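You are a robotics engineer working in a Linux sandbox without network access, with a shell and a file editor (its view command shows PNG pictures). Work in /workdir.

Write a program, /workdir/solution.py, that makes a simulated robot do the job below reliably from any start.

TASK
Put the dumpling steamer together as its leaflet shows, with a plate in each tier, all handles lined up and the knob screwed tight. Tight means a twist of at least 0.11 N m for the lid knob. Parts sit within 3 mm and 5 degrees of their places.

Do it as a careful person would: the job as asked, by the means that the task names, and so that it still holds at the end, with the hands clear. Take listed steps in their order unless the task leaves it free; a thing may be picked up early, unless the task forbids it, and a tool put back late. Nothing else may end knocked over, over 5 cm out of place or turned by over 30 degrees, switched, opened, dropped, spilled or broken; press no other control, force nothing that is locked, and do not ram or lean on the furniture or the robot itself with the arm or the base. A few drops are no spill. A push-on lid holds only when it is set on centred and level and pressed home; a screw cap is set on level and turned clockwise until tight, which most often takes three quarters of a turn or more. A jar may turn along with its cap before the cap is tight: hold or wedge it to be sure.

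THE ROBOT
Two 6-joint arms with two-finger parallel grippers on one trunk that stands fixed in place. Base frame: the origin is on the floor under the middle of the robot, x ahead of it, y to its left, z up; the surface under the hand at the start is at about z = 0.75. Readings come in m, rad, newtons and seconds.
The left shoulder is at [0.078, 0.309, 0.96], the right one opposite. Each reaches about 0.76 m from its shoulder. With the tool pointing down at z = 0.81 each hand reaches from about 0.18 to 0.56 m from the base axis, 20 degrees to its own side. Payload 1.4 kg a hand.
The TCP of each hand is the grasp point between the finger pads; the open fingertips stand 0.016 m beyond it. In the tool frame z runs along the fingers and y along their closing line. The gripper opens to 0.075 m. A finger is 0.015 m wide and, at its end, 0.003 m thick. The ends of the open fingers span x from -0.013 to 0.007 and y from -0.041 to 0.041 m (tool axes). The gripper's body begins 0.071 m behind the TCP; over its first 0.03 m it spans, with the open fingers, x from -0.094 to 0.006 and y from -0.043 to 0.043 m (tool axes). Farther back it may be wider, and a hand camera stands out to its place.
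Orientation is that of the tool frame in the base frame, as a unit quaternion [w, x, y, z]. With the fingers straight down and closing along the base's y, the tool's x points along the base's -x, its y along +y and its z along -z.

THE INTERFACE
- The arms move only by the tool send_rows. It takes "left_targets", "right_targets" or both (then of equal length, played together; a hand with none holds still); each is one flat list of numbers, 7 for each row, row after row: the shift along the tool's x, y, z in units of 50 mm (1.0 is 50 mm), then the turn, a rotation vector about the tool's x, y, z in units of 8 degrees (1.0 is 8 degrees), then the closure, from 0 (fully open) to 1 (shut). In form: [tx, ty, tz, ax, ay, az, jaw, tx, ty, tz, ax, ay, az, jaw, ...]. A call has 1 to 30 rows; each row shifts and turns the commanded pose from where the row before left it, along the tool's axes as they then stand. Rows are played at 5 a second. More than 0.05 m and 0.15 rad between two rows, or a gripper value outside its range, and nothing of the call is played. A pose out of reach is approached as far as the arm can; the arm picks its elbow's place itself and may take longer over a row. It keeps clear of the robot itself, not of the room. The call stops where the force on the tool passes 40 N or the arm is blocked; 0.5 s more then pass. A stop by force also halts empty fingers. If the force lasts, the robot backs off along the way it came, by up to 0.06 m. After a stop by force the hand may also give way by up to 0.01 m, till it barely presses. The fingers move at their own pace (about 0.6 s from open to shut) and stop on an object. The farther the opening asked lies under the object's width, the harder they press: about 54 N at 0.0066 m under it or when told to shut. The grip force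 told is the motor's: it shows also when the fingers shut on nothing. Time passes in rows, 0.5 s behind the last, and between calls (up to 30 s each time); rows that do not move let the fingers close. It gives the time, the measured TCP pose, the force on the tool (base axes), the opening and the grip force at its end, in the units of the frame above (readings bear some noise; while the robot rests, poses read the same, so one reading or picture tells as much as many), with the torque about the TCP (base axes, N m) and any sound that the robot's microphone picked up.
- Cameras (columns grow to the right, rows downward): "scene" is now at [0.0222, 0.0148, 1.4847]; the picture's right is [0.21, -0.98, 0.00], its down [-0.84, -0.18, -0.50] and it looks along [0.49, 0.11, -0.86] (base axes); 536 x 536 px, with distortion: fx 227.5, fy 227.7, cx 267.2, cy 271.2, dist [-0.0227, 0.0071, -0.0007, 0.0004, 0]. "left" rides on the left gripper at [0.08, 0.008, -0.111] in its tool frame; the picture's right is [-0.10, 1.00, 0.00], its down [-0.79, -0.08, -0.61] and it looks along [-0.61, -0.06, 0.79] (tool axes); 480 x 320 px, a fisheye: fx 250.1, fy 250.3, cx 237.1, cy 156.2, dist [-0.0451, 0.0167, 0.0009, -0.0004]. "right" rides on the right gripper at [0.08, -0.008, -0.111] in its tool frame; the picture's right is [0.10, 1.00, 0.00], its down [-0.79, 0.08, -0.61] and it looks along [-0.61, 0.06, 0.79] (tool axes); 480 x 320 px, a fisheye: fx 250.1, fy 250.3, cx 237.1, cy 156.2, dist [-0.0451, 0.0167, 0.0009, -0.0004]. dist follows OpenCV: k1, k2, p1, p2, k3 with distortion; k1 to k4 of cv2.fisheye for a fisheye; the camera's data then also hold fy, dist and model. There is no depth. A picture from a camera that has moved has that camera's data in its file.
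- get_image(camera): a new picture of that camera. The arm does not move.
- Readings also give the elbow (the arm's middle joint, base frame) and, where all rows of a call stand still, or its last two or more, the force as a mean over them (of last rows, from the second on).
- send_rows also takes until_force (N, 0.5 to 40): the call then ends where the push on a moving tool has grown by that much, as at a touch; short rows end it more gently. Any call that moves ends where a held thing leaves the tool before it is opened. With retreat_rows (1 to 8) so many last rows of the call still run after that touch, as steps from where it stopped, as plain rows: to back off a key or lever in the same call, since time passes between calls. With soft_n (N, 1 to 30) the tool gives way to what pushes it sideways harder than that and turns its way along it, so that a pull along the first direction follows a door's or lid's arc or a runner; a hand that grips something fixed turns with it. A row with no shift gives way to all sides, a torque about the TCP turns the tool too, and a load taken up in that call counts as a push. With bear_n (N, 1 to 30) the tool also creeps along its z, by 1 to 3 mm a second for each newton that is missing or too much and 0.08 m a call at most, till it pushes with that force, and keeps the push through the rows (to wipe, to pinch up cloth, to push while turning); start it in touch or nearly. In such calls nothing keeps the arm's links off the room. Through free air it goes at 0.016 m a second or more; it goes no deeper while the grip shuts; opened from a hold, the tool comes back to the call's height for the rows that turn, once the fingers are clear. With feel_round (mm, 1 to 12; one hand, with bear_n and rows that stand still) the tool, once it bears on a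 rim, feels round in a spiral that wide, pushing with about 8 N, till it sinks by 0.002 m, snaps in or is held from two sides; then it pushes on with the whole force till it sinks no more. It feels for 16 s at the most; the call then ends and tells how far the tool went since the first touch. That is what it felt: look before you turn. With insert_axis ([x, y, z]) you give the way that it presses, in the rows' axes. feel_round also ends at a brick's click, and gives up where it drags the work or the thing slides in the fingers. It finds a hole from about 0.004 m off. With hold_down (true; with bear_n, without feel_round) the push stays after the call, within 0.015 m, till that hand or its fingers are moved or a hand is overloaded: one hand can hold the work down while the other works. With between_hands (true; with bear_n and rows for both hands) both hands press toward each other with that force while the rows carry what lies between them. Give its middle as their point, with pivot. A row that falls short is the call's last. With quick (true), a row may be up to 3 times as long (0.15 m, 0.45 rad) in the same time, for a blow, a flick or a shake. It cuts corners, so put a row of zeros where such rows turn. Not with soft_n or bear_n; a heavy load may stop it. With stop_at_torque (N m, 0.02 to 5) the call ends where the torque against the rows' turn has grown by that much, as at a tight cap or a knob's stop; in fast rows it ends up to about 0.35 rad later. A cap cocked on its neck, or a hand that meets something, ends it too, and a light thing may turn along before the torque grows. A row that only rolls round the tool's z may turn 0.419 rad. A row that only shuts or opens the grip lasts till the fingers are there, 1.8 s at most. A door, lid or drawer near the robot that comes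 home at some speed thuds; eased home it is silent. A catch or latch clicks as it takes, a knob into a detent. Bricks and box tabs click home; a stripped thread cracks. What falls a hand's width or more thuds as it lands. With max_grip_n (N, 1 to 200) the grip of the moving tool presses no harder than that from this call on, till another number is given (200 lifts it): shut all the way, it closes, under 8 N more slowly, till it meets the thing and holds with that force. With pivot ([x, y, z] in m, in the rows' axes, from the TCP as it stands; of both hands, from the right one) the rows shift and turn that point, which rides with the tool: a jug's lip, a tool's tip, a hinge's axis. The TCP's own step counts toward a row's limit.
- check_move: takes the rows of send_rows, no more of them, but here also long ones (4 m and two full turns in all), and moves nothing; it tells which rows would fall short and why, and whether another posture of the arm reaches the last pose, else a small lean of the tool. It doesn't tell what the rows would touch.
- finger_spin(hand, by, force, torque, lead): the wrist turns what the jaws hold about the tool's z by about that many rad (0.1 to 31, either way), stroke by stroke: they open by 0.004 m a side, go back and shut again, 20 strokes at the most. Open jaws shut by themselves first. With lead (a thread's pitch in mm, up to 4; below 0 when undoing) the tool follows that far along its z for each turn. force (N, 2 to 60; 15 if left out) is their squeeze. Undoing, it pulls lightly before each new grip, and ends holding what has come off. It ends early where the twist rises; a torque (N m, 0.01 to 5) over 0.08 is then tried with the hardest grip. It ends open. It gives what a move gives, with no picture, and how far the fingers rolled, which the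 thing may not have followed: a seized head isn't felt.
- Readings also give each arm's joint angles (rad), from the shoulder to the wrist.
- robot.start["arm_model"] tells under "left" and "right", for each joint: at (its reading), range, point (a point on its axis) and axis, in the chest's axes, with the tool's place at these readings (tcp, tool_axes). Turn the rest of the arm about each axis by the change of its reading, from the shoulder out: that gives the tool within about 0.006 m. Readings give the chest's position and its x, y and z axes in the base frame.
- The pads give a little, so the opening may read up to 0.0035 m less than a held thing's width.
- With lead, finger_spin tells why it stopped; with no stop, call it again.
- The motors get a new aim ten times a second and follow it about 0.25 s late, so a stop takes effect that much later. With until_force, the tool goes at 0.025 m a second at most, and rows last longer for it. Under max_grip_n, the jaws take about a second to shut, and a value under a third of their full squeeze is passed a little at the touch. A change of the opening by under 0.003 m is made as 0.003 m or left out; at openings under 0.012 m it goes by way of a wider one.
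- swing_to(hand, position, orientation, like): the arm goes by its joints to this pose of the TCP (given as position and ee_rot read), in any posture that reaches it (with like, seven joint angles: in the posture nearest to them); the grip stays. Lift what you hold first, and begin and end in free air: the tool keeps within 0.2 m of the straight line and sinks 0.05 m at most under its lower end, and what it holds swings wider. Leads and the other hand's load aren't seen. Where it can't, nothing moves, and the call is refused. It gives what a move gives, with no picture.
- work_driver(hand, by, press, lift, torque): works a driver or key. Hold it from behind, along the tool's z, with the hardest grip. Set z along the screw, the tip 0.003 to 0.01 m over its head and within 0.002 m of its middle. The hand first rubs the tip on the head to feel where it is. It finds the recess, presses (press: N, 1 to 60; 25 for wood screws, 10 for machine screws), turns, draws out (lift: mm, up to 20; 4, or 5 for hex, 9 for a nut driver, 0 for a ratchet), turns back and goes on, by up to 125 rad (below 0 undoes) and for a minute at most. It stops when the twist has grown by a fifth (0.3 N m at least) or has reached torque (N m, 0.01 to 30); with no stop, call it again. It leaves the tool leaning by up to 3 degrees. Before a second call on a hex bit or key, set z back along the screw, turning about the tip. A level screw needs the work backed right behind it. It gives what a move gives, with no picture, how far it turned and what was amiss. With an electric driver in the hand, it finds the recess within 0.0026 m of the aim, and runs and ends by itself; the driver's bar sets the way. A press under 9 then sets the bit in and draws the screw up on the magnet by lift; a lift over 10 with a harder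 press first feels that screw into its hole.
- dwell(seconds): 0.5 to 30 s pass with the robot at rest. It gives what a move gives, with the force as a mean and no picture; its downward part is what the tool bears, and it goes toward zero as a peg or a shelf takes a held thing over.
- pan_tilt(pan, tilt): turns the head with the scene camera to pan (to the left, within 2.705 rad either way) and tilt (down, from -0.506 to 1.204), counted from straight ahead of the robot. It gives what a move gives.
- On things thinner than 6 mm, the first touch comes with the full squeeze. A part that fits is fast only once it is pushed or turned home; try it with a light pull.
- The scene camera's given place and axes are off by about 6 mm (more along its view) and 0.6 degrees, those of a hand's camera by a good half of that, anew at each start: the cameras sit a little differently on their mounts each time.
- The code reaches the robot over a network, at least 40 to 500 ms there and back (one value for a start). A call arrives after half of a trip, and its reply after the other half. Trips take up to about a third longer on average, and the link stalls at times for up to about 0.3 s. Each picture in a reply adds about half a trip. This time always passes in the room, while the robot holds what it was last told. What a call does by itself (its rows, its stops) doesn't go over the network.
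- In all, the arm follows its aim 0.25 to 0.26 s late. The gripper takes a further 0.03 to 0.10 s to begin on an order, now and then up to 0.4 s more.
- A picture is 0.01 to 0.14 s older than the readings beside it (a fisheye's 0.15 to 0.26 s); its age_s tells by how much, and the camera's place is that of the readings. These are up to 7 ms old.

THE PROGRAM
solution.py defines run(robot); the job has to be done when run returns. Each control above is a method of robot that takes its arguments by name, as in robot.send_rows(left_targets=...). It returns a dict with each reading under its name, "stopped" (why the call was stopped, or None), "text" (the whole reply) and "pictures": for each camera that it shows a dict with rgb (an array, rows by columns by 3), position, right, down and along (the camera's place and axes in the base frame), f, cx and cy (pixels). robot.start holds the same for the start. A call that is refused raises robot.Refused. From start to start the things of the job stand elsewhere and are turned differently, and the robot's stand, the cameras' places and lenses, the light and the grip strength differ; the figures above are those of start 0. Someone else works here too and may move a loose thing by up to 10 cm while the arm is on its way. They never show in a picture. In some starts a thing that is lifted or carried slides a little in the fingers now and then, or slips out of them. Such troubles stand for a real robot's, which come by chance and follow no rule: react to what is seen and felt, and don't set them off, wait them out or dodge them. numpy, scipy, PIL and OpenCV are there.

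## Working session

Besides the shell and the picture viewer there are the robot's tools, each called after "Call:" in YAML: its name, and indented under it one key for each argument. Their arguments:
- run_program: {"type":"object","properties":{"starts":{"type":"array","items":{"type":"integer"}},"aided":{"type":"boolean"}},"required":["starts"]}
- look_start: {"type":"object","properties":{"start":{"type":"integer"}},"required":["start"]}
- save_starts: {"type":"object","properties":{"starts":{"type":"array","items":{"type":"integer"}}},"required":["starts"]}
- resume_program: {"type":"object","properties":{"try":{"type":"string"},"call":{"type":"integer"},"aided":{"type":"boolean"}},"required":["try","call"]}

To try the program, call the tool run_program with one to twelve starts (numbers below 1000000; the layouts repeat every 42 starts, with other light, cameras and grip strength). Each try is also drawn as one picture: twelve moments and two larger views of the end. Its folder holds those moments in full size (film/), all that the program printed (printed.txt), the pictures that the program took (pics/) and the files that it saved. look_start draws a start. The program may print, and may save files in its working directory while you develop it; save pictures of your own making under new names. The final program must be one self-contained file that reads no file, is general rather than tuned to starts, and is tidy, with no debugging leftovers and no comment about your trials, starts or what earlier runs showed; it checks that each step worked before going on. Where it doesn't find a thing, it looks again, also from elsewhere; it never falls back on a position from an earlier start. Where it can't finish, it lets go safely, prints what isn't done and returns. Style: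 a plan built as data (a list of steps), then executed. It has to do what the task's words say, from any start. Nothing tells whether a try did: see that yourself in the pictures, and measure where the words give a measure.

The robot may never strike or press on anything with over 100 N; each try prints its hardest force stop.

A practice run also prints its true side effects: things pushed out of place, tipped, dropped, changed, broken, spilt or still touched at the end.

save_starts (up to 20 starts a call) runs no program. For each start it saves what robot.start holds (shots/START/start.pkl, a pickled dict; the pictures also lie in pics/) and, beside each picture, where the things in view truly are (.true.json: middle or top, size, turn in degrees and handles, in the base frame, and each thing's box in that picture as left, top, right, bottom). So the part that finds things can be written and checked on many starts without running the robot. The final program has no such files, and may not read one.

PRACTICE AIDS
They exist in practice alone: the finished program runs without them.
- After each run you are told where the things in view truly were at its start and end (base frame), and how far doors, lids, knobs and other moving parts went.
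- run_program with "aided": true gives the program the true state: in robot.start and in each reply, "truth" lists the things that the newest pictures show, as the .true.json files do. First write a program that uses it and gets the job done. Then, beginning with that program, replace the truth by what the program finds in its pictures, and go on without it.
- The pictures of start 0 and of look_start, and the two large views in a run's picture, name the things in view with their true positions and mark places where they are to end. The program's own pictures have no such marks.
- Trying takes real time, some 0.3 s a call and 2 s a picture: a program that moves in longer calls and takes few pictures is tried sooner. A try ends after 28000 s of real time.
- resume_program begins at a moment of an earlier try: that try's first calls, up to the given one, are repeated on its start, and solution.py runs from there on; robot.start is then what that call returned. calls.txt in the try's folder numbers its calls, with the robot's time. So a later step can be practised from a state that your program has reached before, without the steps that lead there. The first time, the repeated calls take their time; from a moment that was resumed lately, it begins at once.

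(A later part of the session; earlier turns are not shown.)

```bash
cd /workdir && cat src/c_vision.py src/h_job.py src/i_carry.py
```

```text
# ---------------------------------------------------------------- pictures

class View:
    """One picture and its camera; T is the camera's frame and is corrected by fitting."""

    def __init__(self, picture):
        u, _, v = np.linalg.svd(np.array([picture[k] for k in ('right', 'down', 'along')], float).T)
        self.T = frame(picture['position'], u @ v)
        self.f = np.array([picture['f'], picture['fy']])
        self.c = np.array([picture['cx'], picture['cy']])
        self.k = picture['dist']
        self.fisheye = picture['model'] == 'fisheye'
        self.rgb = picture['rgb']
        self.grey = cv2.GaussianBlur(self.rgb.astype(np.float32).mean(2), (0, 0), .6)
        self.bright = cv2.GaussianBlur(self.grey, (0, 0), 2) + .25 * np.median(self.grey)
        self.slope = np.dstack([cv2.Scharr(self.grey, -1, 1, 0), cv2.Scharr(self.grey, -1, 0, 1)]) / 32
        self.noise = np.percentile(np.abs(self.slope), 40) * 1.6
        self.open = np.zeros(self.grey.shape, np.uint8)
        self.open[3:-3, 3:-3] = 1
        if self.fisheye:
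            rows, columns = np.indices(self.grey.shape)
            self.open[np.hypot(columns - self.c[0], rows - self.c[1]) > 252] = 0
        self.pivot = np.zeros(3)
        self.sigma = np.array([6 * MM] * 3 + [.6 * DEG] * 3)

    def lens(self, X):
        """Pixels of points given in the camera's frame."""
        k = self.k
        if self.fisheye:
            r = np.hypot(X[..., 0], X[..., 1]) + 1e-12
            t = np.arctan2(r, X[..., 2])
            t2 = t * t
            return X[..., :2] * (t * (1 + t2 * (k[0] + t2 * (k[1] + t2 * (k[2] + t2 * k[3])))) / r)[..., None] * self.f + self.c
        depth = np.maximum(X[..., 2], .01)
        x, y = X[..., 0] / depth, X[..., 1] / depth
        r2 = x * x + y * y
        g = 1 + r2 * (k[0] + r2 * (k[1] + r2 * k[4]))
        return np.stack([x * g + 2 * k[2] * x * y + k[3] * (r2 + 2 * x * x),
                         y * g + k[2] * (r2 + 2 * y * y) + 2 * k[3] * x * y], -1) * self.f + self.c

    def project(self, points):
        return self.lens((points - self.T[:3, 3]) @ self.T[:3, :3])

    def shows(self, pixels):
        return sample(self.open, pixels, cv2.INTER_NEAREST) > 0

    def blank(self, points, margin):
        """Leaves out the part of the picture that a convex body covers."""
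        border = Outline(points, self.T[:3, 3])
        pixels = self.project(np.vstack([border.loop, border.samples(60)[0]]))
        hull = cv2.convexHull(np.clip(pixels, -2000, 2000).round().astype(np.int32))
        cv2.fillConvexPoly(self.open, hull, 0)
        cv2.polylines(self.open, [hull], True, 0, 2 * margin)

    def blank_all(self, T, bodies, margin):
        for points in bodies:
            self.blank(apply(T, points), margin)
        self.__dict__.pop('edge_maps', None)

    @cached_property
    def edge_maps(self):
        """Softened edge strength for 16 directions of the normal; first of steel edges, then of black ones."""
        maps = []
        for black in (False, True):
            for k in range(16 if black else 8):
                c, s, _ = heading(k * np.pi / 8)
                across = self.slope @ np.float32([c, s])
                edge = self.strength(across if black else np.abs(across), self.slope @ np.float32([-s, c]), self.bright, black)
                edge = cv2.dilate(np.float32(edge * self.open), np.ones((3, 3)))
                maps.append((cv2.GaussianBlur(edge, (0, 0), 1.5) - .7 * cv2.blur(edge, (25, 25))) * self.open)
        return np.array(maps[:8] + maps)

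    def strength(self, across, along, bright, black):
        contrast = (across - .7 * np.abs(along) - self.noise) / (bright + 1)
        return np.clip(np.where(black, (contrast - .02) / .07, contrast / .03), 0, 1)


def sample(image, pixels, how=cv2.INTER_LINEAR):
    """The image's values at pixels of any array shape."""
    flat = np.asarray(pixels, np.float32).reshape(-1, 2)
    n = len(flat)
    grid = np.zeros((n // 1024 + 1, 1024, 2), np.float32)
    grid.reshape(-1, 2)[:n] = flat
    values = cv2.remap(image, grid, None, how).reshape(-1, *image.shape[2:])[:n]
    return values.reshape(pixels.shape[:-1] + image.shape[2:])


class Outline:
    """The silhouette of a convex body, seen from a point."""

    def __init__(self, points, eye):
        self.eye, self.middle = eye, points.mean(0)
        w = unit(self.middle - eye)
        u = unit(np.cross(w, [.6, .64, .48]))
        self.axes = np.array([u, np.cross(w, u), w])
        flat = self.flatten(points)
        order = cv2.convexHull((flat * 1e3).astype(np.float32), returnPoints=False)[:, 0]
        self.loop, self.flat = points[np.r_[order, order[0]]], flat[np.r_[order, order[0]]]

    def flatten(self, points):
        X = (points - self.eye) @ self.axes.T
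        return X[:, :2] / np.maximum(X[:, 2:], 1e-3)

    def covers(self, points, margin):
        sides = unit(np.diff(self.flat, axis=0))
        normals = np.stack([sides[:, 1], -sides[:, 0]], -1)
        return (self.flatten(points) @ normals.T - (self.flat[:-1] * normals).sum(1)).max(1) < margin

    def hides(self, points, margin):
        return self.covers(points, margin) & ((points - self.middle) @ self.axes[2] > 0)

    def samples(self, n):
        """Evenly spaced points and the steps between them, such that the outside lies on the left."""
        way = np.r_[0, np.cumsum(np.linalg.norm(np.diff(self.flat, axis=0), axis=1))]
        at = (np.arange(n)[:, None] + [0, -.2, .2]) % n * way[-1] / n
        X = np.stack([np.interp(at, way, self.loop[:, i]) for i in range(3)], -1)
        return X[:, 0], (X[:, 2] - X[:, 1]) * 2.5


class Sight:
    """One part as seen from one point, in the part's own frame."""

    def __init__(self, part, eye):
        self.part, self.into = part, inverse(part.T)
        self.eye = apply(self.into, eye)
        self.blacks = [Outline(b, self.eye) for b in part.shape.blacks]
        self.steels = [Outline(b, self.eye) for b in part.shape.steels]

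    def hides(self, points, margin, but=None):
        eye, rays = self.eye, points - self.eye
        end = 1 - 3 * MM / np.linalg.norm(rays, axis=1)
        hidden = np.zeros(len(points), bool)
        a, b = (rays[:, :2] ** 2).sum(1) + 1e-12, rays[:, :2] @ eye[:2]
        for r, low, high in np.array(self.part.shape.walls) * MM:
            square = b * b - a * (eye[:2] @ eye[:2] - r * r)
            for sign in (-1, 1):
                t = (sign * np.sqrt(np.abs(square)) - b) / a
                z = eye[2] + t * rays[:, 2]
                hidden |= (square > 0) & (t > 0) & (t < end) & (z > low) & (z < high)
        for inner, outer, z in np.array(self.part.shape.discs) * MM:
            t = (z - eye[2]) / (rays[:, 2] + 1e-12)
            r = np.linalg.norm(eye[:2] + t[:, None] * rays[:, :2], axis=1)
            hidden |= (t > 0) & (t < end) & (r > inner) & (r < outer)
        for body in self.blacks:
            if body is not but:
                hidden |= body.hides(points, margin) if but is None else body.covers(points, margin)
        for body in self.steels:
            hidden |= body.hides(points, 0) if but is None else body.covers(points, margin)
        return hidden

    def edges(self, margin):
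        """Rows of point (3), step to the next point (3), weight, black or not and group; in the room's frame."""
        shape, out = self.part.shape, []

        def add(points, steps, weight, body=None):
            rows = np.c_[points, steps, np.tile([weight, body is not None, len(out)], (len(points), 1))]
            out.append(rows[~self.hides(points, margin, body)])

        for r, z, bead, weight in shape.rings:
            points = ring(r, z) * MM
            steps, rays = np.cross(UP, points) * 2 * np.pi / len(points), points - self.eye
            aside = unit(np.cross(steps, rays)) * np.maximum(bead * MM, .6 * margin * np.linalg.norm(rays, axis=1))[:, None]
            for side in ((1, -1) if bead else (0,)):
                add(points + side * aside, steps, weight)
        for body in self.blacks:
            add(*body.samples(32), 1.5, body)
        for chain in shape.lines:
            for start, step in zip(chain, np.diff(chain, axis=0)):
                n = int(np.linalg.norm(step) / (3 * MM)) + 1
                add(start + (np.arange(n)[:, None] + .5) * step / n, np.tile(step / n, (n, 1)), 1.5, chain)
        for r, low, high in np.array(shape.walls[:1]) * MM:
            away = np.linalg.norm(self.eye[:2])
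            if away > 1.1 * r and high - low > 20 * MM:
                heights = np.arange(low + 3 * MM, high - 2 * MM, 5 * MM)
                for sign in (-1, 1):
                    side = heading(np.arctan2(self.eye[1], self.eye[0]) + sign * np.arccos(shape.radius / away))
                    add(side * shape.radius + heights[:, None] * UP, np.tile(UP * 5 * MM, (len(heights), 1)), .7)
        rows = np.vstack(out)
        rows[:, :3], rows[:, 3:6] = apply(self.part.T, rows[:, :3]), rows[:, 3:6] @ self.part.T[:3, :3].T
        return rows


class Edges:
    """The edges of one part that a view should show."""

    def __init__(self, view, sight, others, masked=True):
        margin = 1.5 / view.f[0]
        rows = sight.edges(margin)
        for other in others:
            if other is not sight and len(rows):
                rows = rows[~other.hides(apply(other.into, rows[:, :3]), margin)]
        pixels = view.project(rows[:, :3])
        if masked:
            keep = view.shows(pixels)
            rows, pixels = rows[keep], pixels[keep]
        steps = (view.project(rows[:, :3] + rows[:, 3:6] * .1) - pixels) * 10
        self.view, self.points, self.pixels, self.along = view, rows[:, :3], pixels, unit(steps)
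        self.normal = np.stack([self.along[:, 1], -self.along[:, 0]], -1)
        self.length = np.linalg.norm(steps, axis=1)
        self.weight = rows[:, 6] * np.minimum(self.length / 4, 1)
        self.black, self.group = rows[:, 7] > 0, rows[:, 8]

    def match(self, spread):
        """For each point: how far the picture's edge lies along its normal, and how sure that is (0 to 1)."""
        view = self.view
        offsets = np.arange(-2.5 * spread - .5, 2.5 * spread + .6, .5)
        line = self.pixels[:, None] + self.normal[:, None] * offsets[:, None]
        reach = self.along[:, None] * np.minimum(self.length * .35, 2.5)[:, None, None]
        slope = sum(sample(view.slope, line + s * reach) for s in (-1, 0, 1)) / 3
        across = (slope * self.normal[:, None]).sum(-1)
        across = np.where(self.black[:, None], across, np.abs(across))
        strength = view.strength(across, (slope * self.along[:, None]).sum(-1), sample(view.bright, line), self.black[:, None])
        before, here, after = across[:, :-2], across[:, 1:-1], across[:, 2:]
        peak = (here > before) & (here >= after) & view.shows(line[:, 1:-1])
        where = offsets[1:-1] + peak * .25 * (before - after) / np.minimum(before - 2 * here + after, -1e-6)
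        belief = peak * strength[:, 1:-1] * np.exp(-.5 * (where / spread) ** 2)
        pull = belief ** 2
        return (pull * where).sum(1) / (pull.sum(1) + 1e-9), belief.max(1, initial=0)

    def sensitivity(self):
        """Pixels along the normal for each metre that a point moves."""
        moved = self.view.project(self.points[:, None] + np.eye(3) * 1e-5)
        return ((moved - self.pixels[:, None]) * self.normal[:, None]).sum(-1) * 1e5


def hidden(points, eye, parts):
    """Which points these parts hide from an eye."""
    sights = [Sight(part, eye) for part in parts]
    return np.any([sight.hides(apply(sight.into, points), 0) for sight in sights] + [np.zeros(len(points))], 0)


def edges_of(view, parts, around=(), masked=True):
    sights = [Sight(part, view.T[:3, 3]) for part in [*parts, *around]]
    return [Edges(view, sight, sights, masked) for sight in sights[:len(parts)]]


def refine(views, groups, spreads, around=(), priors=None):
    """Corrects cameras and parts together, so that the models' edges meet those in the pictures.

    groups: (parts, sigma) for each set of parts that moves as one; sigma tells how far it may lie from
    where it is believed: three shifts and three turns in the room's axes. priors: the believed frames,
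    if they are not the present ones. Returns the covariance of all corrections."""
    parts = [part for members, _ in groups for part in members]
    owner = [len(views) + g for g, (members, _) in enumerate(groups) for _ in members]
    bodies = [[view] for view in views] + [members for members, _ in groups]
    pivots = [view.pivot for view in views] + [np.zeros(3)] * len(groups)
    priors = priors or [members[0].T for members in bodies]
    firmness = 1 / np.concatenate([view.sigma for view in views] + [sigma for _, sigma in groups]) ** 2
    for spread in spreads:
        centres = [apply(members[0].T, pivot) for members, pivot in zip(bodies, pivots)]
        strayed = np.concatenate([np.r_[centre - apply(prior, pivot), rotvec(members[0].T[:3, :3] @ prior[:3, :3].T)]
                                  for members, centre, prior, pivot in zip(bodies, centres, priors, pivots)])
        H, g = np.diag(firmness), -firmness * strayed
        for v, view in enumerate(views):
            for edges, b in zip(edges_of(view, parts, around), owner):
                offset, belief = edges.match(spread)
                G = edges.sensitivity()
                J = np.zeros((len(G), len(g)))
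                for body, sign in ((v, -1), (b, 1)):
                    J[:, 6 * body:6 * body + 6] = sign * np.c_[G, np.cross(edges.points - centres[body], G)]
                weight = edges.weight * belief / (spread * spread + 1)
                H += J.T @ (J * weight[:, None])
                g += J.T @ (offset * weight)
        for members, centre, step in zip(bodies, centres, np.linalg.solve(H, g).reshape(-1, 6)):
            for member in members:
                member.T = shifted(turned(member.T, step[3:], centre), step[:3])
    return np.linalg.inv(H)


def support(view, parts, around=(), spread=.8):
    """For each part: the weight of its edges that the picture confirms and that it should show; steel, black."""
    out = []
    for edges in edges_of(view, parts, around):
        found = edges.match(spread)[1] * edges.weight
        out.append([[found[which].sum(), edges.weight[which].sum()] for which in (~edges.black, edges.black)])
    return np.array(out)


def search(view, parts, around, reach, count):
    """The best few frames of the camera for these parts, among all that are turned by up to `reach`."""
    found = edges_of(view, parts, around, masked=False)
    points, normal, black, weight = (np.concatenate([getattr(e, name) for e in found])
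                                     for name in ('points', 'normal', 'black', 'weight'))
    layer = np.round(np.arctan2(normal[:, 1], normal[:, 0]) * 8 / np.pi).astype(int) % 16 + 16 * black
    eye, gaze = view.T[:3, 3], unit(points.mean(0) - view.T[:3, 3])
    side = unit(np.cross(gaze, view.T[:3, 1]))
< truncated lines 289-442 >
... np.array([2 * far + abs(aside) for far, aside, _, _ in poses])
        options = [(cost, hand, T) for side, hand in self.hands.items()
                   for cost, T in zip(costs + strain(side, frames) - joint_room(side, frames), frames) if np.isfinite(cost)]
        for _, hand, T in sorted(options, key=lambda option: option[0]):
            eye = (T @ hand.mount)[:3, 3]
            if (suits(unit(p - eye)) and clearance(hand.side, T[None], OPEN, self.others())[0] > .025
                    and (np.linspace(eye, p, 30) > TRUNK)[:, [0, 2]].any(1).all()
                    and not hidden(p + ring(.02, 0, 6), eye, self.others(*parts)).any() and self.free_way(hand, T)):
                self.park(self.other_hand(hand))
                self.stand_by(hand, T)
                return hand
        return None

    def look(self, hand, parts, sigma=FIXED, reach=5 * DEG, leans=()):
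        """Finds parts with a hand's camera and corrects what is believed of them and of the hand."""
        view, before, other = hand.view(), [part.T for part in parts], self.other_hand(hand)
        if apart(other.T, parts[0].T) < .12:
            view.blank_all(other.T, (*finger_pieces(other.width), BODY), 4)
        around = [part for part in self.others(hand.load, *parts) if apart(part.T, view.T) < .35]
        score = locate(view, parts, sigma, around, reach, leans)
        strayed = np.linalg.norm(apply(view.T, view.pivot) - hand.T[:3, 3])
        if score < FOUND[parts[-1].kind] or strayed > .025 + .01 * self.failures:
            for part, T in zip(parts, before):
                part.T = T
            raise Trouble(f'the {hand.side} camera does not find the {parts[-1].kind} where it is expected')
        hand.trust(view)
        return view

    def is_hidden(self, parts):
        """Whether other parts hide most of these from the head."""
        due, in_all = (support(self.scene, parts, around)[..., 1].sum() for around in (self.others(*parts), ()))
        return due < .5 * in_all

    def still_there(self, parts, sigma):
        """Whether the head sees these parts about where they are believed; it follows them if they have shifted."""
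        seen = [Part(part.kind, part.T) for part in parts]
        if self.is_hidden(parts):
            return True
        if settle(self.scene, seen, sigma, self.others(*parts)) < .33:
            return False
        distance, angle = gap(seen[0].T, parts[0].T)
        if distance > 6 * MM or angle > 6 * DEG:
            for part, found in zip(parts, seen):
                part.T = found.T
        return True

    def find_stack(self):
        """Looks for the whole stack anew, by its top."""
        top = self.handled[-1]
        fits = []
        for T in proposals(self.scene, top.kind, top.p[2], 9):
            T = min(turns_of(top.kind, T), key=lambda T: gap(T, top.T)[1])
            parts = [Part(part.kind, T @ inverse(top.T) @ part.T) for part in self.stack]
            if apart(T, top.T) < .16:
                fits.append((settle(self.scene, parts, spread_of(8, 0, 0, 8)), parts))
        score, parts = max(fits, key=lambda fit: fit[0], default=(0, []))
        if score > .33:
            self.stack = parts

    def forget(self, part, ghost=True):
        """Drops a part that is not where the head has seen it. As a ghost, the head is not believed there again."""
        self.loose.remove(part)
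        self.ghosts += [part] * ghost

    def is_ghost(self, part):
        return any(ghost.kind == part.kind and np.linalg.norm(ghost.middle - part.middle) < .02 for ghost in self.ghosts)

    def options(self, kind, known):
        """(quality, part) for where the head sees a missing part; one that has been lifted may have landed on others."""
        fits = fresh(self.scene, kind, known)
        if kind == self.lifted:
            fits += [fit for fit in candidates(self.scene, kind, known, self.place_for(kind)[2, 3] + 4 * MM) if self.on_stack(fit[1])]
            fits += [(.3 + score / 4, part) for score, part in propped(self.scene, kind, known)]    # never sure, but worth a look
        for score, part in fits:
            part.faint = score < SURE[kind] or (part.raised and not self.on_stack(part))
        return sorted((fit for fit in fits if not self.is_ghost(fit[1])), key=lambda fit: -fit[0])

    def survey(self):
        """With the arms out of the way, finds from the head all parts that are not yet on the stack."""
        for hand in self.hands.values():
            self.park(hand)
        self.scene = View(self.robot.get_image(camera='scene')['pictures']['scene'])
        self.scene.T = self.scene.T @ self.head_bias
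        self.scene.blank(np.array(list(itertools.product((0, 1), (-1, 1), (.9, 1)))) * TRUNK, 1)
        for *middle, radius in np.vstack([hand.balls for hand in self.hands.values()]):
            self.scene.blank(middle + rounded_box(0, 1, 1) / MM * max(radius, .01), 2)
        Room.wall = wall_in(self.scene)
        if self.stack and not self.still_there(self.stack, spread_of(5, 0, 0, 4)):
            self.find_stack()
        kept = [part for part in self.loose if part.kind != 'knob' and self.still_there([part], spread_of(5, 2, 2, 5))]
        known = self.stack + kept
        missing = list((Counter(KIT[:-1]) - Counter(part.kind for part in known)).elements())
        found = kept + best_set({kind: self.options(kind, known) for kind in set(missing)}, missing)
        self.on_table += [apply(part.T, ring(.06, 0, 8))[:, :2] for part in found if part not in kept]
        knobs = [part for part in self.loose if part.kind == 'knob']
        self.loose = found + self.find_knob(self.stack + found, knobs)

    def find_knob(self, around, known):
        if len(self.stack) == len(KIT):
            return []
        places = [knob for knob in knob_places(self.scene, around) if not self.is_ghost(knob)]
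        for knob in known:
            places = [place for place in places if apart(place.T, knob.T) < .13]
            if (not places or any(np.linalg.norm(place.middle - knob.middle) < .03 for place in places)
                    or hidden(knob.middle + ring(.025, -.01, 6), self.scene.T[:3, 3], around).any()):
                return known
        return places[:1]

    def is_there(self, part):
        """Has a hand's camera check, from well away, a part that the head has seen only faintly."""
        hand = part.faint and self.go_to_look(part.middle, .26, [part])
        part.faint, sigma = False, spread_of(10, 8 if part.raised else 3, 3, 8)
        if hand and locate(hand.view(), [part], sigma, self.others(part), 10 * DEG, LEANS) < FOUND[part.kind] + .1:
            self.forget(part)
        return part in self.loose

    def search(self, kind):
        """Looks for a part with the hands' cameras: first behind the stack, then all over the table."""
        self.ghosts = []
        spots = [np.array([x, y, TABLE]) for y in (.1, -.22, .45) for x in (.55, .3)]
        for pot in self.stack[:1]:
            spots = [pot.p + .16 * heading(angle) for angle in np.array([0, -50, 50]) * DEG] + spots
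        for hand in filter(None, (self.go_to_look(spot, .3) for spot in spots)):
            view, known = hand.view(), self.others()
            if kind == 'knob':
                fits = [max(knob_poses(view, knob, known), key=lambda fit: fit[0]) for knob in knob_places(view, known)[:3]]
                fits = [(score, Part(kind, T)) for score, T in fits]
            else:
                fits = fresh(view, kind, known)
            score, part = max(fits, key=lambda fit: fit[0], default=(0, None))
            if score > SURE[kind]:
                part.T = best_turn([view], part, known, 90 * DEG)
                self.loose.append(part)
                self.on_table.append(part.p[None, :2])
                return

    # ------------------------------------------------------------ picking up and setting down

    def pick(self, way):
        hand, part, grip = self.hands[way.side], way.part, way.grip
        kind = part.kind
        sigma = spread_of(3, 3, 1 if kind == 'knob' else 3, 5)
        self.failed.append(part.T @ grip)
        self.park(self.other_hand(hand))
        hand.set_jaws(OPENING[kind])
        self.travel(hand, back_off(part.T @ grip, .055))
        try:
            self.look(hand, [part], sigma, 10 * DEG, () if kind == 'knob' else LEANS)
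        except Trouble:
            self.forget(part, ghost=kind != 'knob')
            raise
        if not has_room(hand.side, kind, part.T, pick_frames(part.T, grip), self.others(part), 2 * MM):
            raise Trouble(f'there is no room to take the {kind}')
        hand.reach(back_off(part.T @ grip, .025), 3 * MM)
        self.look(hand, [part], sigma)
        hand.reach(back_off(part.T @ grip, .025), 2 * MM)
        hand.move([back_off(part.T @ grip, .012), part.T @ grip], **SLOW, until_force=20)
        for _ in range(3):
            self.look(hand, [part], sigma)
            if miss(hand.T, part.T @ grip) < 1.7 * MM:
                break
            hand.reach(part.T @ grip, 1.2 * MM)
        hand.take(part, SQUEEZE[kind])
        self.lifted = kind
        hand.move([shifted(hand.T, UP * .035)], step=.01)
        hand.view()
        self.failed.pop()
        return hand

    def release(self, hand):
        hand.let_go(OPENING[hand.load.kind])
        hand.move([back_off(hand.T, .012), back_off(hand.T, .04)], step=.008)

    def set_down(self, hand, goal):
        """Sets the load on the table or on a board; which of them it is shows at the touch."""
        part = hand.load
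        self.failed.append(goal @ hand.grip)
        self.travel(hand, shifted(goal @ hand.grip, UP * .03))
        hand.view()
        hand.reach(shifted(goal @ hand.grip, UP * .016), 2 * MM)
        for height in np.arange(6, -13, -3) * MM:
            hand.move([shifted(goal @ hand.grip, UP * height)], step=2.5 * MM, until_force=20, onward=True)
            if (hand.read - hand.aim)[2, 3] > 5 * MM:
                break
        hand.move([shifted(hand.true(hand.aim), (hand.read - hand.aim)[2, 3] * .7 * UP)], **SLOW, onward=True)
        part.T = shifted(goal, (part.p - goal[:3, 3]) * [1, 1, 0])
        self.release(hand)
        self.failed.pop()

    def free_places(self, part, stack):
        """(cost, frame) for spots where a part has room. Edges under it, a long way and this stack's shadow cost."""
        others, radius = self.others(part), part.shape.radius
        shade = cv2.GaussianBlur(np.log(from_above(self.scene, self.scene.grey, TABLE) + 20), (0, 0), 1.5)
        size = 2 * int((radius + .008 + .02 * (part.kind == 'knob')) / CELL) + 1
        rough = cv2.dilate(np.hypot(*np.gradient(shade)), cv2.getStructuringElement(cv2.MORPH_ELLIPSE, (size, size)))
        border = cv2.convexHull(np.float32(np.vstack(self.on_table)))
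        spots = np.dstack([GRID, np.full(rough.shape, TABLE + BOARD / 2)])[::4, ::4].reshape(-1, 3)
        cost = (np.clip(rough[::4, ::4].ravel() / .02 - 1, 0, 1.5) * (4 if part.kind == 'knob' else 1)
                + 2 * np.linalg.norm(spots - stack[0].p, axis=1) + 2 * hidden(spots, self.scene.T[:3, 3], stack)
                + sum(np.linalg.norm((spots - T[:3, 3])[:, :2], axis=1) < .08 for T in self.failed))
        cost[[cv2.pointPolygonTest(border, tuple(p[:2]), True) < min(.03, radius) for p in spots]] = np.inf
        for other in others:
            footprint = apply(inverse(other.T), spots) * [1, 1, 0] + UP * (other.shape.handle_z or 1 * MM)
            room = other.shape.distance(footprint) - radius
            cost[room < .02 + .02 * bool(part.shape.handle_z)] = np.inf
            cost += (part.kind == 'knob') * np.maximum(.12 - room, 0) * (25 if other is stack[0] else 5)
        places = []
        while np.isfinite(cost.min()):
            best = cost.argmin()
            places.append((cost[best], level(spots[best])))
            cost[np.linalg.norm(spots - spots[best], axis=1) < .05] = np.inf
        return places

    def to_stack(self, part, stack, sides=SIGN):
        """The easiest way to carry a part onto this stack with one grip."""
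        others = stack + [other for other in self.loose if other is not part]
        return transfer(part, turns_of(part.kind, self.place_for(part.kind, stack)), True, others, self.failed, sides=sides)

    def relays(self, part, stack):
        """(cost, way) for carrying a part to spots from which another grip can take it onto this stack."""
        return [(way.cost + then.cost + cost + 1.5, way) for cost, spot in self.free_places(part, stack)[:20]
                for way in transfer(part, all_round(spot, 12), False, self.others(part), self.failed)
                for then in part.if_at(way.goal, self.to_stack, stack)]

    def plan_transfer(self, parts):
        """The best next move that brings one of these parts to the stack. A part that would be hard to get later goes first."""
        def can_start(way):
            return self.free_way(self.hands[way.side], back_off(way.part.T @ way.grip, .055))

        kind = parts[0].kind
        if kind == 'knob' and tilt_of(parts[0].T) > ON_SIDE / 2:
            ways = self.rightings(parts[0], self.stack)
        else:
            ways = [(way.cost, way) for part in parts for side in SIGN
                    for way in self.to_stack(part, self.stack, [side]) if can_start(way)]
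            if min([cost for cost, _ in ways], default=np.inf) > 3.5:
                ways += [way for part in parts for way in self.relays(part, self.stack)]
        later = {part: min([way.cost for way in self.to_stack(part, self.stack_before(kind))] + [4]) for part in parts}
        for _, way in sorted(ways, key=lambda way: way[0] - .9 * later[way[1].part]):
            if can_start(way):
                return way
        raise Trouble(f'no {kind} is within reach')

    def find(self, kind):
        """The loose parts of a kind; one that has landed on the stack or on other parts comes first."""
        for tries, look in enumerate([self.survey] * 3 + [lambda: self.search(kind)]):
            look()
            parts = list(filter(self.is_there, [part for part in self.loose if part.kind == kind]))
            if kind == self.lifted and len(parts) < KIT[len(self.stack):].count(kind) and tries < 2:
                continue
            if parts and (kind != 'knob' or self.study_knob(parts[0])):
                return list(filter(self.on_stack, parts)) or [part for part in parts if part.raised and self.failures < 5] or parts
        raise Trouble(f'no {kind} is found')

    def fetch(self, parts):
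        """Picks up one of these parts with a grip that suits its place. Returns the hand and that place."""
        for _ in range(6):
            way = self.plan_transfer(parts)
            hand = self.pick(way)
            if way.final:
                return hand, way.goal
            self.set_down(hand, way.goal)
            parts = self.find(way.part.kind)
        raise Trouble(f'the {way.part.kind} cannot be brought to the stack')
```

```bash
cd /workdir && cat dev/fm.py; python dev/fm.py 055_start146 2 1.5 8 9 12 15; sed -n 285,335p src/c_vision.py
```

```text
import sys,cv2,numpy as np
run=sys.argv[1]; cols=int(sys.argv[2]); sc=float(sys.argv[3]); ims=[]
for i in sys.argv[4:]:
    r=run
    if ':' in i: r,i=i.split(':')
    im=cv2.imread(f'/workdir/runs/{r}/fits/{int(i):03d}.jpg')
    if im is None: im=np.zeros((640,960,3),np.uint8)
    if im.shape[0]>700: im=im[200:840,56:1016]
    ims.append(cv2.resize(im,None,fx=sc,fy=sc,interpolation=cv2.INTER_AREA))
while len(ims)%cols: ims.append(ims[0]*0)
cv2.imwrite('/tmp/c.png',np.vstack([np.hstack(ims[i:i+cols]) for i in range(0,len(ims),cols)]))
                                     for name in ('points', 'normal', 'black', 'weight'))
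    layer = np.round(np.arctan2(normal[:, 1], normal[:, 0]) * 8 / np.pi).astype(int) % 16 + 16 * black
    eye, gaze = view.T[:3, 3], unit(points.mean(0) - view.T[:3, 3])
    side = unit(np.cross(gaze, view.T[:3, 1]))
    steps = np.arange(-reach, reach + 1e-9, 3 / view.f[0])
    turns = rot((steps[:, None, None] * side + steps[:, None] * np.cross(gaze, side)).reshape(-1, 3)) @ view.T[:3, :3]
    nearer = np.array([-8, 0, 8]) * MM
    scores = []
    for shift in nearer:
        pixels = view.lens((points - eye - gaze * shift) @ turns).round().astype(int)
        columns, rows = np.clip(pixels, 0, np.array(view.grey.shape[::-1]) - 1).transpose(2, 0, 1)
        scores.append(view.edge_maps[layer, rows, columns] @ weight)
    best, depth = np.max(scores, 0), np.argmax(scores, 0)
    grid = np.float32(best.reshape(len(steps), -1))
    peaks = np.flatnonzero(grid >= cv2.dilate(grid, np.ones((3, 3))))
    return [frame(eye + gaze * nearer[depth[i]], turns[i]) for i in peaks[np.argsort(-best[peaks])][:count]]


def quality(found):
    """From the sums of `support`: the share of a part's edges that were seen; black edges must not be missing."""
    (steel, steel_due), (black, black_due) = found
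    return (steel + black - .5 * (black_due - black)) / (steel_due + black_due + 8)


def is_seen(found):
    """From one part's `support`: whether it is there at all. Its circles alone could be those of a part that it lies in."""
    black, black_due = found[1]
    return quality(found) > .2 and black > .3 * black_due


def locate(view, parts, sigma, around=(), reach=9 * DEG, leans=()):
    """Finds parts that stand as one in a view and corrects them and the camera. Returns the fit's quality.

    It starts from what is believed, from the best turns of the camera within reach, and from these leans of the parts."""
    bodies = [view, *parts]
    before = [body.T for body in bodies]

    def fit(frames, spreads=(4, 3, 2, 1.5, 1.2, 1)):
        for body, T in zip(bodies, frames):
            body.T = T
        refine([view], [(parts, sigma)], spreads, around, before[:2])
        return quality(support(view, parts, around).sum(0)), [body.T for body in bodies]

    starts = [view.T] + (search(view, parts, around, reach, 4) if reach else [])
    fits = sorted((fit([start] + before[1:]) for start in starts), key=lambda found: -found[0])
    for (_, (camera, *frames)), lean in itertools.product(fits[:2], leans):
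        middle = Part(parts[0].kind, frames[0]).middle
        fits.append(fit([camera] + [turned(T, lean, middle) for T in frames]))
    return fit(max(fits, key=lambda found: found[0])[1], (1.5, 1, 1))[0]
```

```bash
cd /workdir && python dev/fm.py 055_start146 2 .9 8 9 12 15
```

```text
(no output)
```

View /tmp/c.png

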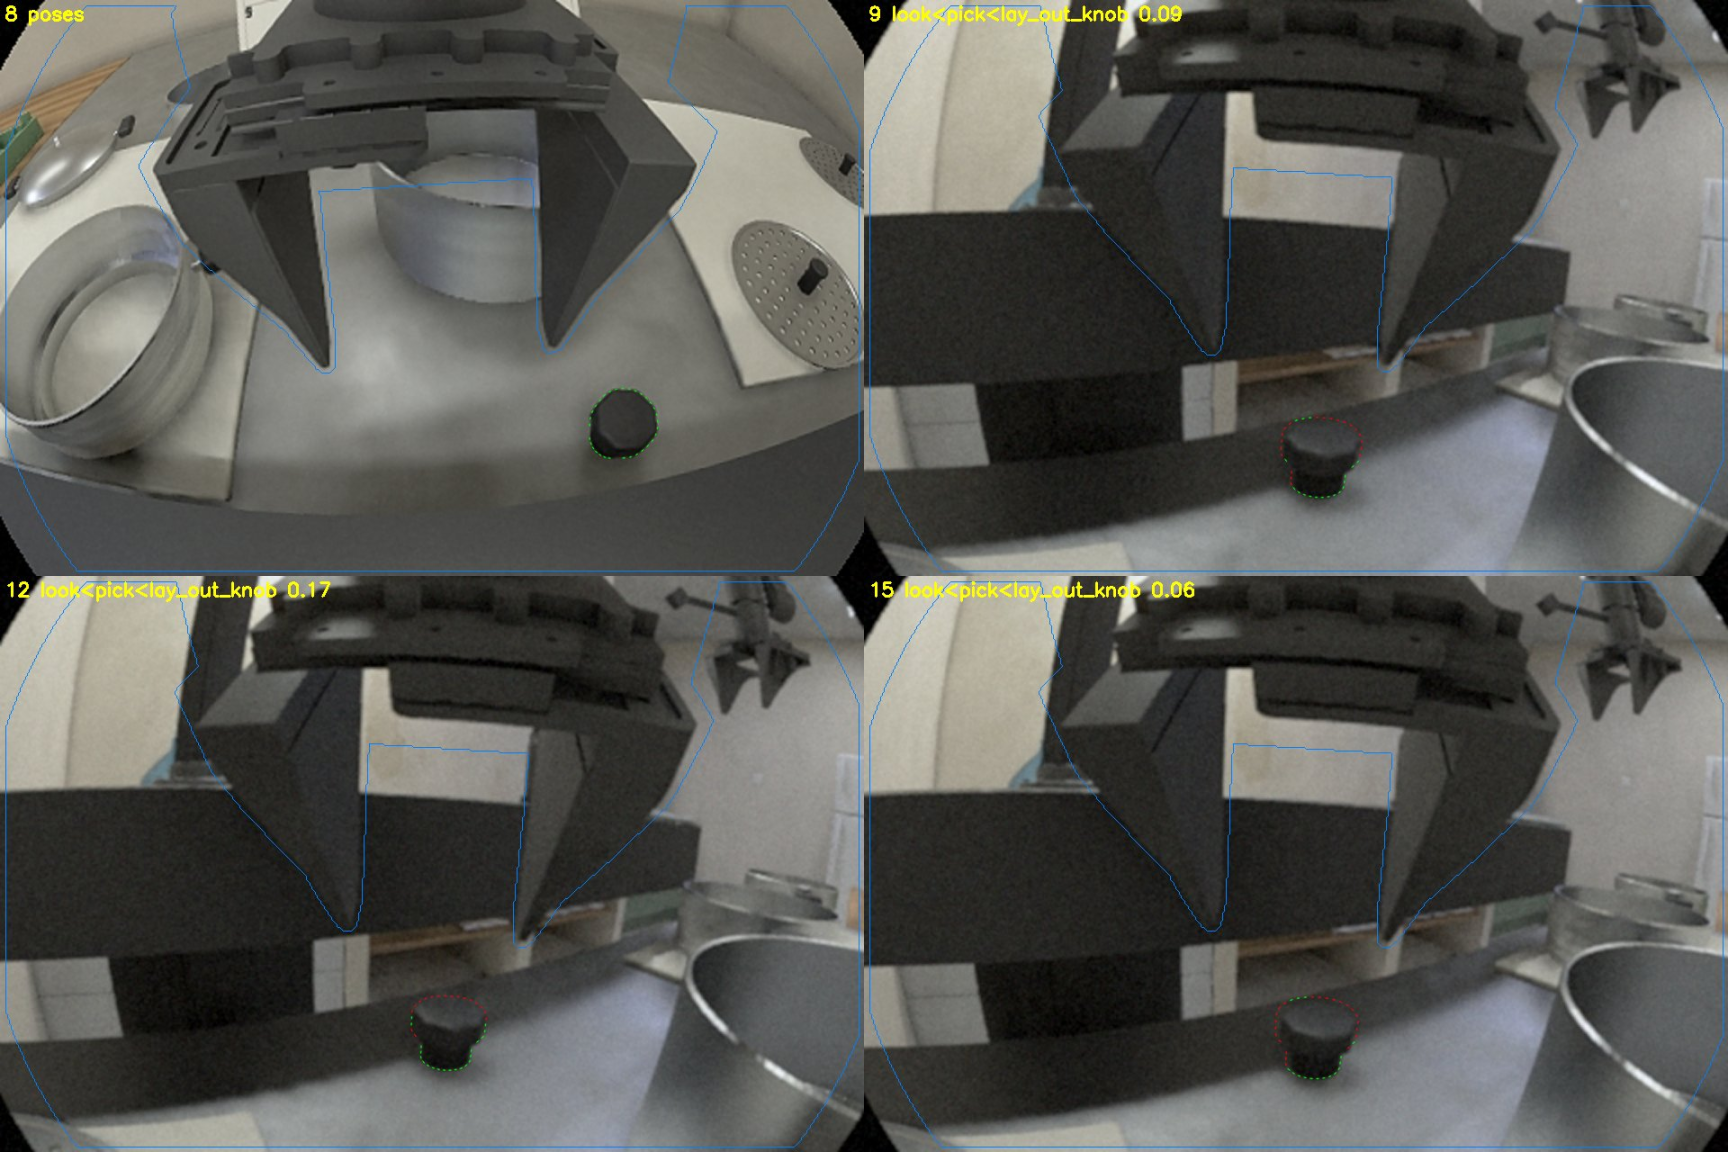

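```bash
cd /workdir && cat /tmp/dry/base.py; cat src/f_hand.py src/g_plan.py; grep -n "FOUND\s*=\|SURE\s*=" -A1 src/*.py
```

```text
import pickle, json, time, numpy as np, cv2
import sol as S
from sol import *
np.set_printoptions(precision=3,suppress=True)
st=pickle.load(open('/workdir/shots/7/start.pkl','rb'))
class R: start=st
S.note=lambda *a:None
def job_of(run,n): return S._restore(R,f'/workdir/runs/{run}/snap{n}.pkl')
def pic(run,name):
    d=json.load(open(f'/workdir/runs/{run}/pics/{name}.json')); d['rgb']=cv2.imread(f'/workdir/runs/{run}/pics/{name}.png')[...,::-1].copy(); return d
def desc(w):
    T=w.part.T@w.grip; return (w.side,w.final,round(w.cost,2),'z',T[:3,2],'y',T[:3,1],'goal',w.goal[:3,3],round(tilt_of(w.goal)/DEG))


# ---------------------------------------------------------------- a hand and its camera

MOUNT = {'right': frame([.0804, -.0079, -.1106], rot([-.53357, -.48381, 1.41545]))}
MOUNT['left'] = np.diag([1., -1, 1, 1]) @ MOUNT['right'] @ np.diag([-1., 1, 1, 1])
FOUND = {'pot': .25, 'tier': .25, 'plate': .25, 'lid': .25, 'knob': .25}
SURE = {'pot': .4, 'tier': .45, 'plate': .45, 'lid': .45, 'knob': .45}
FRICTION = np.array([2.5, 6, 4.5, 4, 3.5, 3]) * 1e-3    # how far each joint stays behind its order (rad)
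SLOW = dict(step=4 * MM, turn=1.5 * DEG)


class Trouble(Exception):
    """Something did not work out; the step may be tried again."""


class Hand:
    """An arm with its gripper and camera. Its true tool frame T is the reading, corrected by the nearest looks."""

    def __init__(self, robot, side, readings):
        self.robot, self.side, self.readings = robot, side, readings
        self.mount, self.errors = MOUNT[side], []
        self.aim, self.lag, self.opening = self.read, np.zeros(6), OPEN
        self.load = self.grip = None
        self.trail, self.bumped = [self.read], False

    def reading(self, name):
        return self.readings[f'{self.side}_{name}']

    @property
    def read(self):
        return frame(self.reading('position'), Rotation.from_quat(np.roll(self.reading('ee_rot'), -1)).as_matrix())

    @property
    def T(self):
        return self.true(self.read)

    @property
    def width(self):
        return self.reading('gripper_width')

    @property
    def balls(self):
        own = hand_balls(round(self.width / MM))
        arm = np.vstack([forearm(self.side, self.T), along_arm(self.side, self.T, np.linspace(0, 1, 5), 0)])
        return np.vstack([np.c_[apply(self.T, own[:, :3]), own[:, 3]], np.c_[arm, [ARM_RADIUS] * len(arm)]])

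    def swing(self, read):
        return rot(UP * -SIGN[self.side] * joints(self.side, read)[0])

    def error_at(self, read):
        """The shift and the turn from a reading to the true tool frame."""
        if not self.errors:
            return np.zeros((2, 3))
        weights = [(span(read, T) + 1e-4) ** -4 for T, _ in self.errors]
        return np.average([error for _, error in self.errors], 0, weights) @ self.swing(read).T

    def true(self, read):
        shift, turn = self.error_at(read)
        return frame(read[:3, 3] + shift, rot(turn) @ read[:3, :3])

    def as_read(self, T):
        read = T
        for _ in range(3):
            shift, turn = self.error_at(read)
            read = frame(T[:3, 3] - shift, rot(-turn) @ T[:3, :3])
        return read

    def carry_load(self):
        if self.load:
            self.load.T = self.T @ inverse(self.grip)

    def play(self, steps, **options):
        """Sends steps (frames, each relative to the one before) as rows."""
        rows = [[*D[:3, 3] / .05, *rotvec(D[:3, :3]) / (8 * DEG), 1 - self.opening / OPEN] for D in steps]
        for k in range(0, len(rows), 30):
            self.readings.update(self.robot.send_rows(**{self.side + '_targets': np.ravel(rows[k:k + 30]).tolist()}, **options))
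            if self.load and self.width < WIDTH[self.load.kind] / 3:
                self.load = None
            self.carry_load()
            if 'leant on' in self.readings['text'] and not self.bumped:
                self.bumped = True
                raise Trouble(f'the {self.side} arm touches something')
            if self.readings['stopped']:
                self.aim, self.lag = self.read, np.zeros(6)
                raise Trouble(f'the {self.side} hand {self.readings["stopped"]}')

    def move(self, way, step=.035, turn=6 * DEG, onward=False, **options):
        """Takes the tool through these frames. With `onward` it goes on from its last aim, as it must when in touch."""
        frames = sweep([self.aim if onward else self.read, *map(self.as_read, way)], step, turn)
        angles, orders = joints(self.side, frames), []
        for T, q, change in zip(frames, angles, np.diff(angles, axis=0, prepend=angles[:1])):
            self.lag = np.clip(self.lag + 4 * change, -FRICTION, FRICTION)
            orders.append(T @ inverse(tool_at(self.side, q)) @ tool_at(self.side, q + self.lag))
        self.trail, self.aim = frames, frames[-1]
        self.play([inverse(A) @ B for A, B in zip(orders, orders[1:])] + [np.eye(4)], **options)

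    def reach(self, goal, within, tries=4):
        """Brings the tool to a frame nearby, in free air, making up for what the soft joints leave out."""
        for _ in range(tries):
            distance, angle = gap(self.T, goal)
            if miss(self.T, goal) < within and angle < 1.5 * DEG:
                break
            short = .3 * (self.T - goal)[:3, 3] * (distance < 5 * MM)
            self.move([shifted(goal, short)], step=.012, turn=4 * DEG)

    def creep(self, p):
        """Shifts the tool sideways to a point, against whatever it drags along."""
        for _ in range(4):
            lack = (p - self.T[:3, 3]) * [1, 1, 0]
            if np.linalg.norm(lack) > .6 * MM:
                self.move([shifted(self.true(self.aim), lack)], step=3 * MM, onward=True)

    def retrace(self):
        """Goes back the way it came, after the arm has touched something."""
        reached = np.argmin([span(self.read, T) for T in self.trail])
        self.move([self.true(T) for T in self.trail[reached::-1]])
        self.bumped = False

    def set_jaws(self, opening, force=200):
        self.opening = opening
        self.play([np.eye(4)], max_grip_n=force)

    def take(self, part, force):
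        self.set_jaws(0, force)
        if self.width < WIDTH[part.kind] / 3:
            raise Trouble(f'the {self.side} hand has missed the {part.kind}')
        self.load, self.grip = part, inverse(part.T) @ self.T

    def let_go(self, opening):
        self.load = self.grip = None
        self.set_jaws(opening)

    def picture(self):
        return View(self.robot.get_image(camera=self.side)['pictures'][self.side])

    def calibrate(self):
        """Finds how the camera sits on the hand, from the open fingers in its picture."""
        view, fingers = self.picture(), [Part('fingers', np.eye(4))]
        view.T, view.sigma = self.mount, spread_of(4, 4, .4, .4)
        refine([view], [(fingers, FIXED)], (10, 8, 6, 4, 3, 2, 1.5, 1, 1))
        self.mount = view.T
        return quality(support(view, fingers)[0]) > .3

    def view(self):
        """A new picture with the hand and its load left out. It also finds how the load now sits in the fingers."""
        view = self.picture()
        view.T = self.T @ self.mount
        view.blank_all(self.T, (*finger_pieces(self.width), BODY, RACK), 2)
        if self.load:
            self.find_load(view)
            view.blank_all(self.load.T, self.load.shape.pieces, 2)
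        view.pivot, view.sigma = inverse(self.mount)[:3, 3], spread_of(7, 5, 2, 2)
        return view

    def find_load(self, view):
        camera = view.T
        view.sigma = spread_of(.1, .1, 1, 1)
        for reach, leans in ((0, ()), (7 * DEG, ring(10 * DEG, 0, 6))):
            self.carry_load()
            score = locate(view, [self.load], spread_of(2, 2, 3, 3), (), reach, leans)
            grip, view.T = inverse(self.load.T) @ view.T @ inverse(self.mount), camera
            if score > SURE[self.load.kind]:
                break
        if score < FOUND[self.load.kind]:
            raise Trouble(f'the {self.load.kind} is not in the {self.side} hand')
        self.grip = grip
        self.carry_load()

    def trust(self, view):
        """Takes a fitted view's camera as the truth about where the hand is."""
        read, true = self.read, view.T @ inverse(self.mount)
        error = np.array([(true - read)[:3, 3], rotvec(true[:3, :3] @ read[:3, :3].T)]) @ self.swing(read)
        self.errors = [known for known in self.errors if span(known[0], read) > .08] + [(read, error)]
        self.carry_load()


# ---------------------------------------------------------------- choosing grips

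SEAT = {'tier': 10 * MM, 'lid': 10 * MM, 'plate': 39 * MM, 'knob': 8 * MM}    # how deep each part sinks into its place
LEAN = {'tier': 6 * DEG, 'lid': 6 * DEG, 'plate': 9 * DEG, 'knob': 0}         # how it leans while it is brought in
DIP = {'tier': 5 * MM, 'lid': 5 * MM, 'plate': 8 * MM}                        # how deep its low edge goes in first
WIDTH = {'tier': 3 * MM, 'lid': 5 * MM, 'plate': 14.5 * MM, 'knob': 31 * MM}  # between the fingers
OPENING = {'tier': 22 * MM, 'lid': 26 * MM, 'plate': 40 * MM, 'knob': 54 * MM}
SQUEEZE = {'tier': 200, 'lid': 200, 'plate': 200, 'knob': 25}
TIP_HEIGHT = {'tier': 31 * MM, 'lid': 34 * MM, 'plate': 8 * MM, 'knob': 11.5 * MM}
FINGERTIPS = np.array([(-4, 0, 16.5), (6, 0, 16.5)]) * MM


def middle_grip(kind, yaw, tilt):
    """A tool frame in the part's frame, with the pads at its axis."""
    T = tool((0, 0, 0), yaw, tilt)
    pad = apply(T, np.array([-1.5, 0, 9]) * MM)
    return frame((-pad[0], -pad[1], TIP_HEIGHT[kind] - apply(T, FINGERTIPS)[:, 2].min()), T[:3, :3])


@lru_cache
def grips(kind):
    """Tool frames in the part's frame, and a cost for each. A tier is held by its wall, the others by their middle."""
    frames, costs = [], []
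    for yaw, tilt in itertools.product(np.arange(0, 360, 10) * DEG, np.arange(0, 56, 5) * DEG):
        for side in (1, -1) if kind == 'tier' else (0,):
            frames.append(shifted(middle_grip(kind, yaw, tilt), side * 70.5 * MM * heading(yaw + np.pi / 2)))
            costs.append(((tilt - 15 * DEG) / (25 * DEG)) ** 2)
    return np.array(frames), np.array(costs)


def tipping_grips(lean, by):
    """Tool frames in the frame of a knob that leans this far, from which the wrist can tip it back by an angle."""
    pad = np.array([-1.5, 0, 9]) * MM
    held = UP * (3.5 if lean == ON_HEAD else 18) * MM
    tilts = np.arange(-38 * DEG, 51 * DEG - by, 5 * DEG)
    tools = [tool((0, 0, 0), yaw, tilt + more) for tilt in tilts for yaw, more in ((0, 0), (np.pi, by))]
    frames = [frame(held, rot([0, -lean, 0])) @ T @ frame(-pad) for T in tools]
    return np.array(frames), np.repeat(((tilts + by / 2 - 6 * DEG) / (15 * DEG)) ** 2, 2)


def right_side(part):
    """The heading from a part's axis to the handle that lies on the robot's right."""
    return wrap(yaw_of(part.T) + np.pi / 2, np.pi) - np.pi / 2


def twist_of(part, other):
    """The angle from another part's handles to this one's."""
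    return wrap(yaw_of(part.T) - yaw_of(other.T), np.pi)


def handle_grip(part, back=0.):
    """The tool frame that takes a part's right handle by its ends, or that lies `back` behind that."""
    out = right_side(part)
    T = tool((0, 0, 0), out + np.pi, 70 * DEG)
    tips = part.p + heading(out) * 80 * MM + UP * (part.shape.handle_z - 7 * MM)
    return shifted(T, tips - apply(T, FINGERTIPS[1] + UP * back))


def back_off(T, height):
    """A tool frame raised by `height`, and drawn back half as far as its fingers lean."""
    return shifted(T, height * (UP - .5 * T[..., :3, 2] * [1, 1, 0]))


def strain(side, frames):
    """A cost for tool frames that grows toward the end of the arm's reach."""
    room = joint_room(side, frames)
    return np.where(room < .07, np.inf, (np.maximum(.35 - room, 0) / .18) ** 2)


def low_side(kind, grip):
    """The level direction, in the part's frame, of the edge that enters first: at the fingers or toward the wrist."""
    return unit((grip[..., :3, 3] if kind == 'tier' else grip[..., :3, 0] - grip[..., :3, 2]) * [1, 1, 0])


def leaning(kind, grip, share=1.):
    """The part's frame, tipped about its entering edge, in its level frame."""
    low = low_side(kind, grip)
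    R = rot(np.cross(UP, low) * LEAN[kind] * share)
    T = np.tile(np.eye(4), R.shape[:-2] + (1, 1))
    T[..., :3, :3], T[..., :3, 3] = R, .068 * (low - (R @ low[..., None])[..., 0])
    return T


@dataclass
class Transfer:
    side: str
    part: Part
    grip: np.ndarray
    goal: np.ndarray
    final: bool
    cost: float


def pick_frames(T, grip):
    at = T @ grip
    return np.stack([at, back_off(at, .012), back_off(at, .025), back_off(at, .055), shifted(at, UP * .03)], -3)


def place_frames(kind, T, grip, final):
    at = T @ grip
    entry = shifted(T @ leaning(kind, grip) @ grip, UP * (SEAT[kind] + .015)) if final else shifted(at, UP * .03)
    return np.stack([at, back_off(at, .012), back_off(at, .025), back_off(at, .05), entry], -3)


def has_room(side, kind, T, frames, others, margin):
    """Whether the open hand fits at these frames, beside the part at T and the others."""
    part = Part(kind, T)
    floor = min(TABLE + BOARD, part.bottom) + min(2 * MM - margin, 0)
    return (clearance(side, frames, OPENING[kind], others, floor=floor).min() > margin
            and clearance(side, frames, OPENING[kind], [part], floor=0).min() > (5 * MM if kind == 'tier' else 0))


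def before_table(part, gaze):
    """Whether the table, and not the dark floor, lies behind a part along a gaze."""
    return part.middle[0] + .04 * gaze[..., 0] > min(.2, part.middle[0] - .01)


def can_take(side, part, grip, others):
    """Whether the hand has room for a grip. The knob is so small that the camera must have a free sight of it as well."""
    frames = pick_frames(part.T, grip)
    eyes = (frames @ MOUNT[side])[:1, :3, 3] if part.kind == 'knob' else []
    return has_room(side, part.kind, part.T, frames, others, 5 * MM) and not any(hidden(part.middle[None], eye, others) for eye in eyes)


def transfer(part, goals, final, others, failed=(), choice=None, sides=SIGN):
    """The easiest way to carry a part to one of these frames with one grip, in a list that is empty if there is none.

    Grips like those that have failed cost more."""
    frames, costs = choice or grips(part.kind)
    goals, found = np.array(goals), []
    for side in sides:
        gazes = unit(part.middle - (part.T @ frames @ MOUNT[side])[:, :3, 3])
        cost = costs + strain(side, pick_frames(part.T, frames)).max(-1) + 2.5 * ~before_table(part, gazes)
        for T in failed:
            cost = cost + [1.5 * (span(T, part.T @ grip) < .05) for grip in frames]
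        index = np.flatnonzero(np.isfinite(cost))
        if len(index):
            at_goal = place_frames(part.kind, goals[:, None], frames[index], final)
            total = cost[index] + strain(side, at_goal).max(-1)
            total += .1 * np.linalg.norm(at_goal[..., 0, :3, 1] - (part.T @ frames[index])[:, :3, 1], axis=-1)
            found += [(total[g, i], side, index[i], g) for g, i in np.argwhere(np.isfinite(total))]
    fits = {}
    for cost, side, i, g in sorted(found)[:1500]:
        if (side, i) not in fits:
            fits[side, i] = can_take(side, part, frames[i], others)
        at_goal = place_frames(part.kind, goals[g], frames[i], final)[:4]
        if fits[side, i] and has_room(side, part.kind, goals[g], at_goal, others, (5 if final else 15) * MM):
            return [Transfer(side, part, frames[i], goals[g], final, cost)]
    return []
src/f_hand.py:7:FOUND = {'pot': .25, 'tier': .25, 'plate': .25, 'lid': .25, 'knob': .25}
src/f_hand.py:8:SURE = {'pot': .4, 'tier': .45, 'plate': .45, 'lid': .45, 'knob': .45}
src/f_hand.py-9-FRICTION = np.array([2.5, 6, 4.5, 4, 3.5, 3]) * 1e-3    # how far each joint stays behind its order (rad)
```

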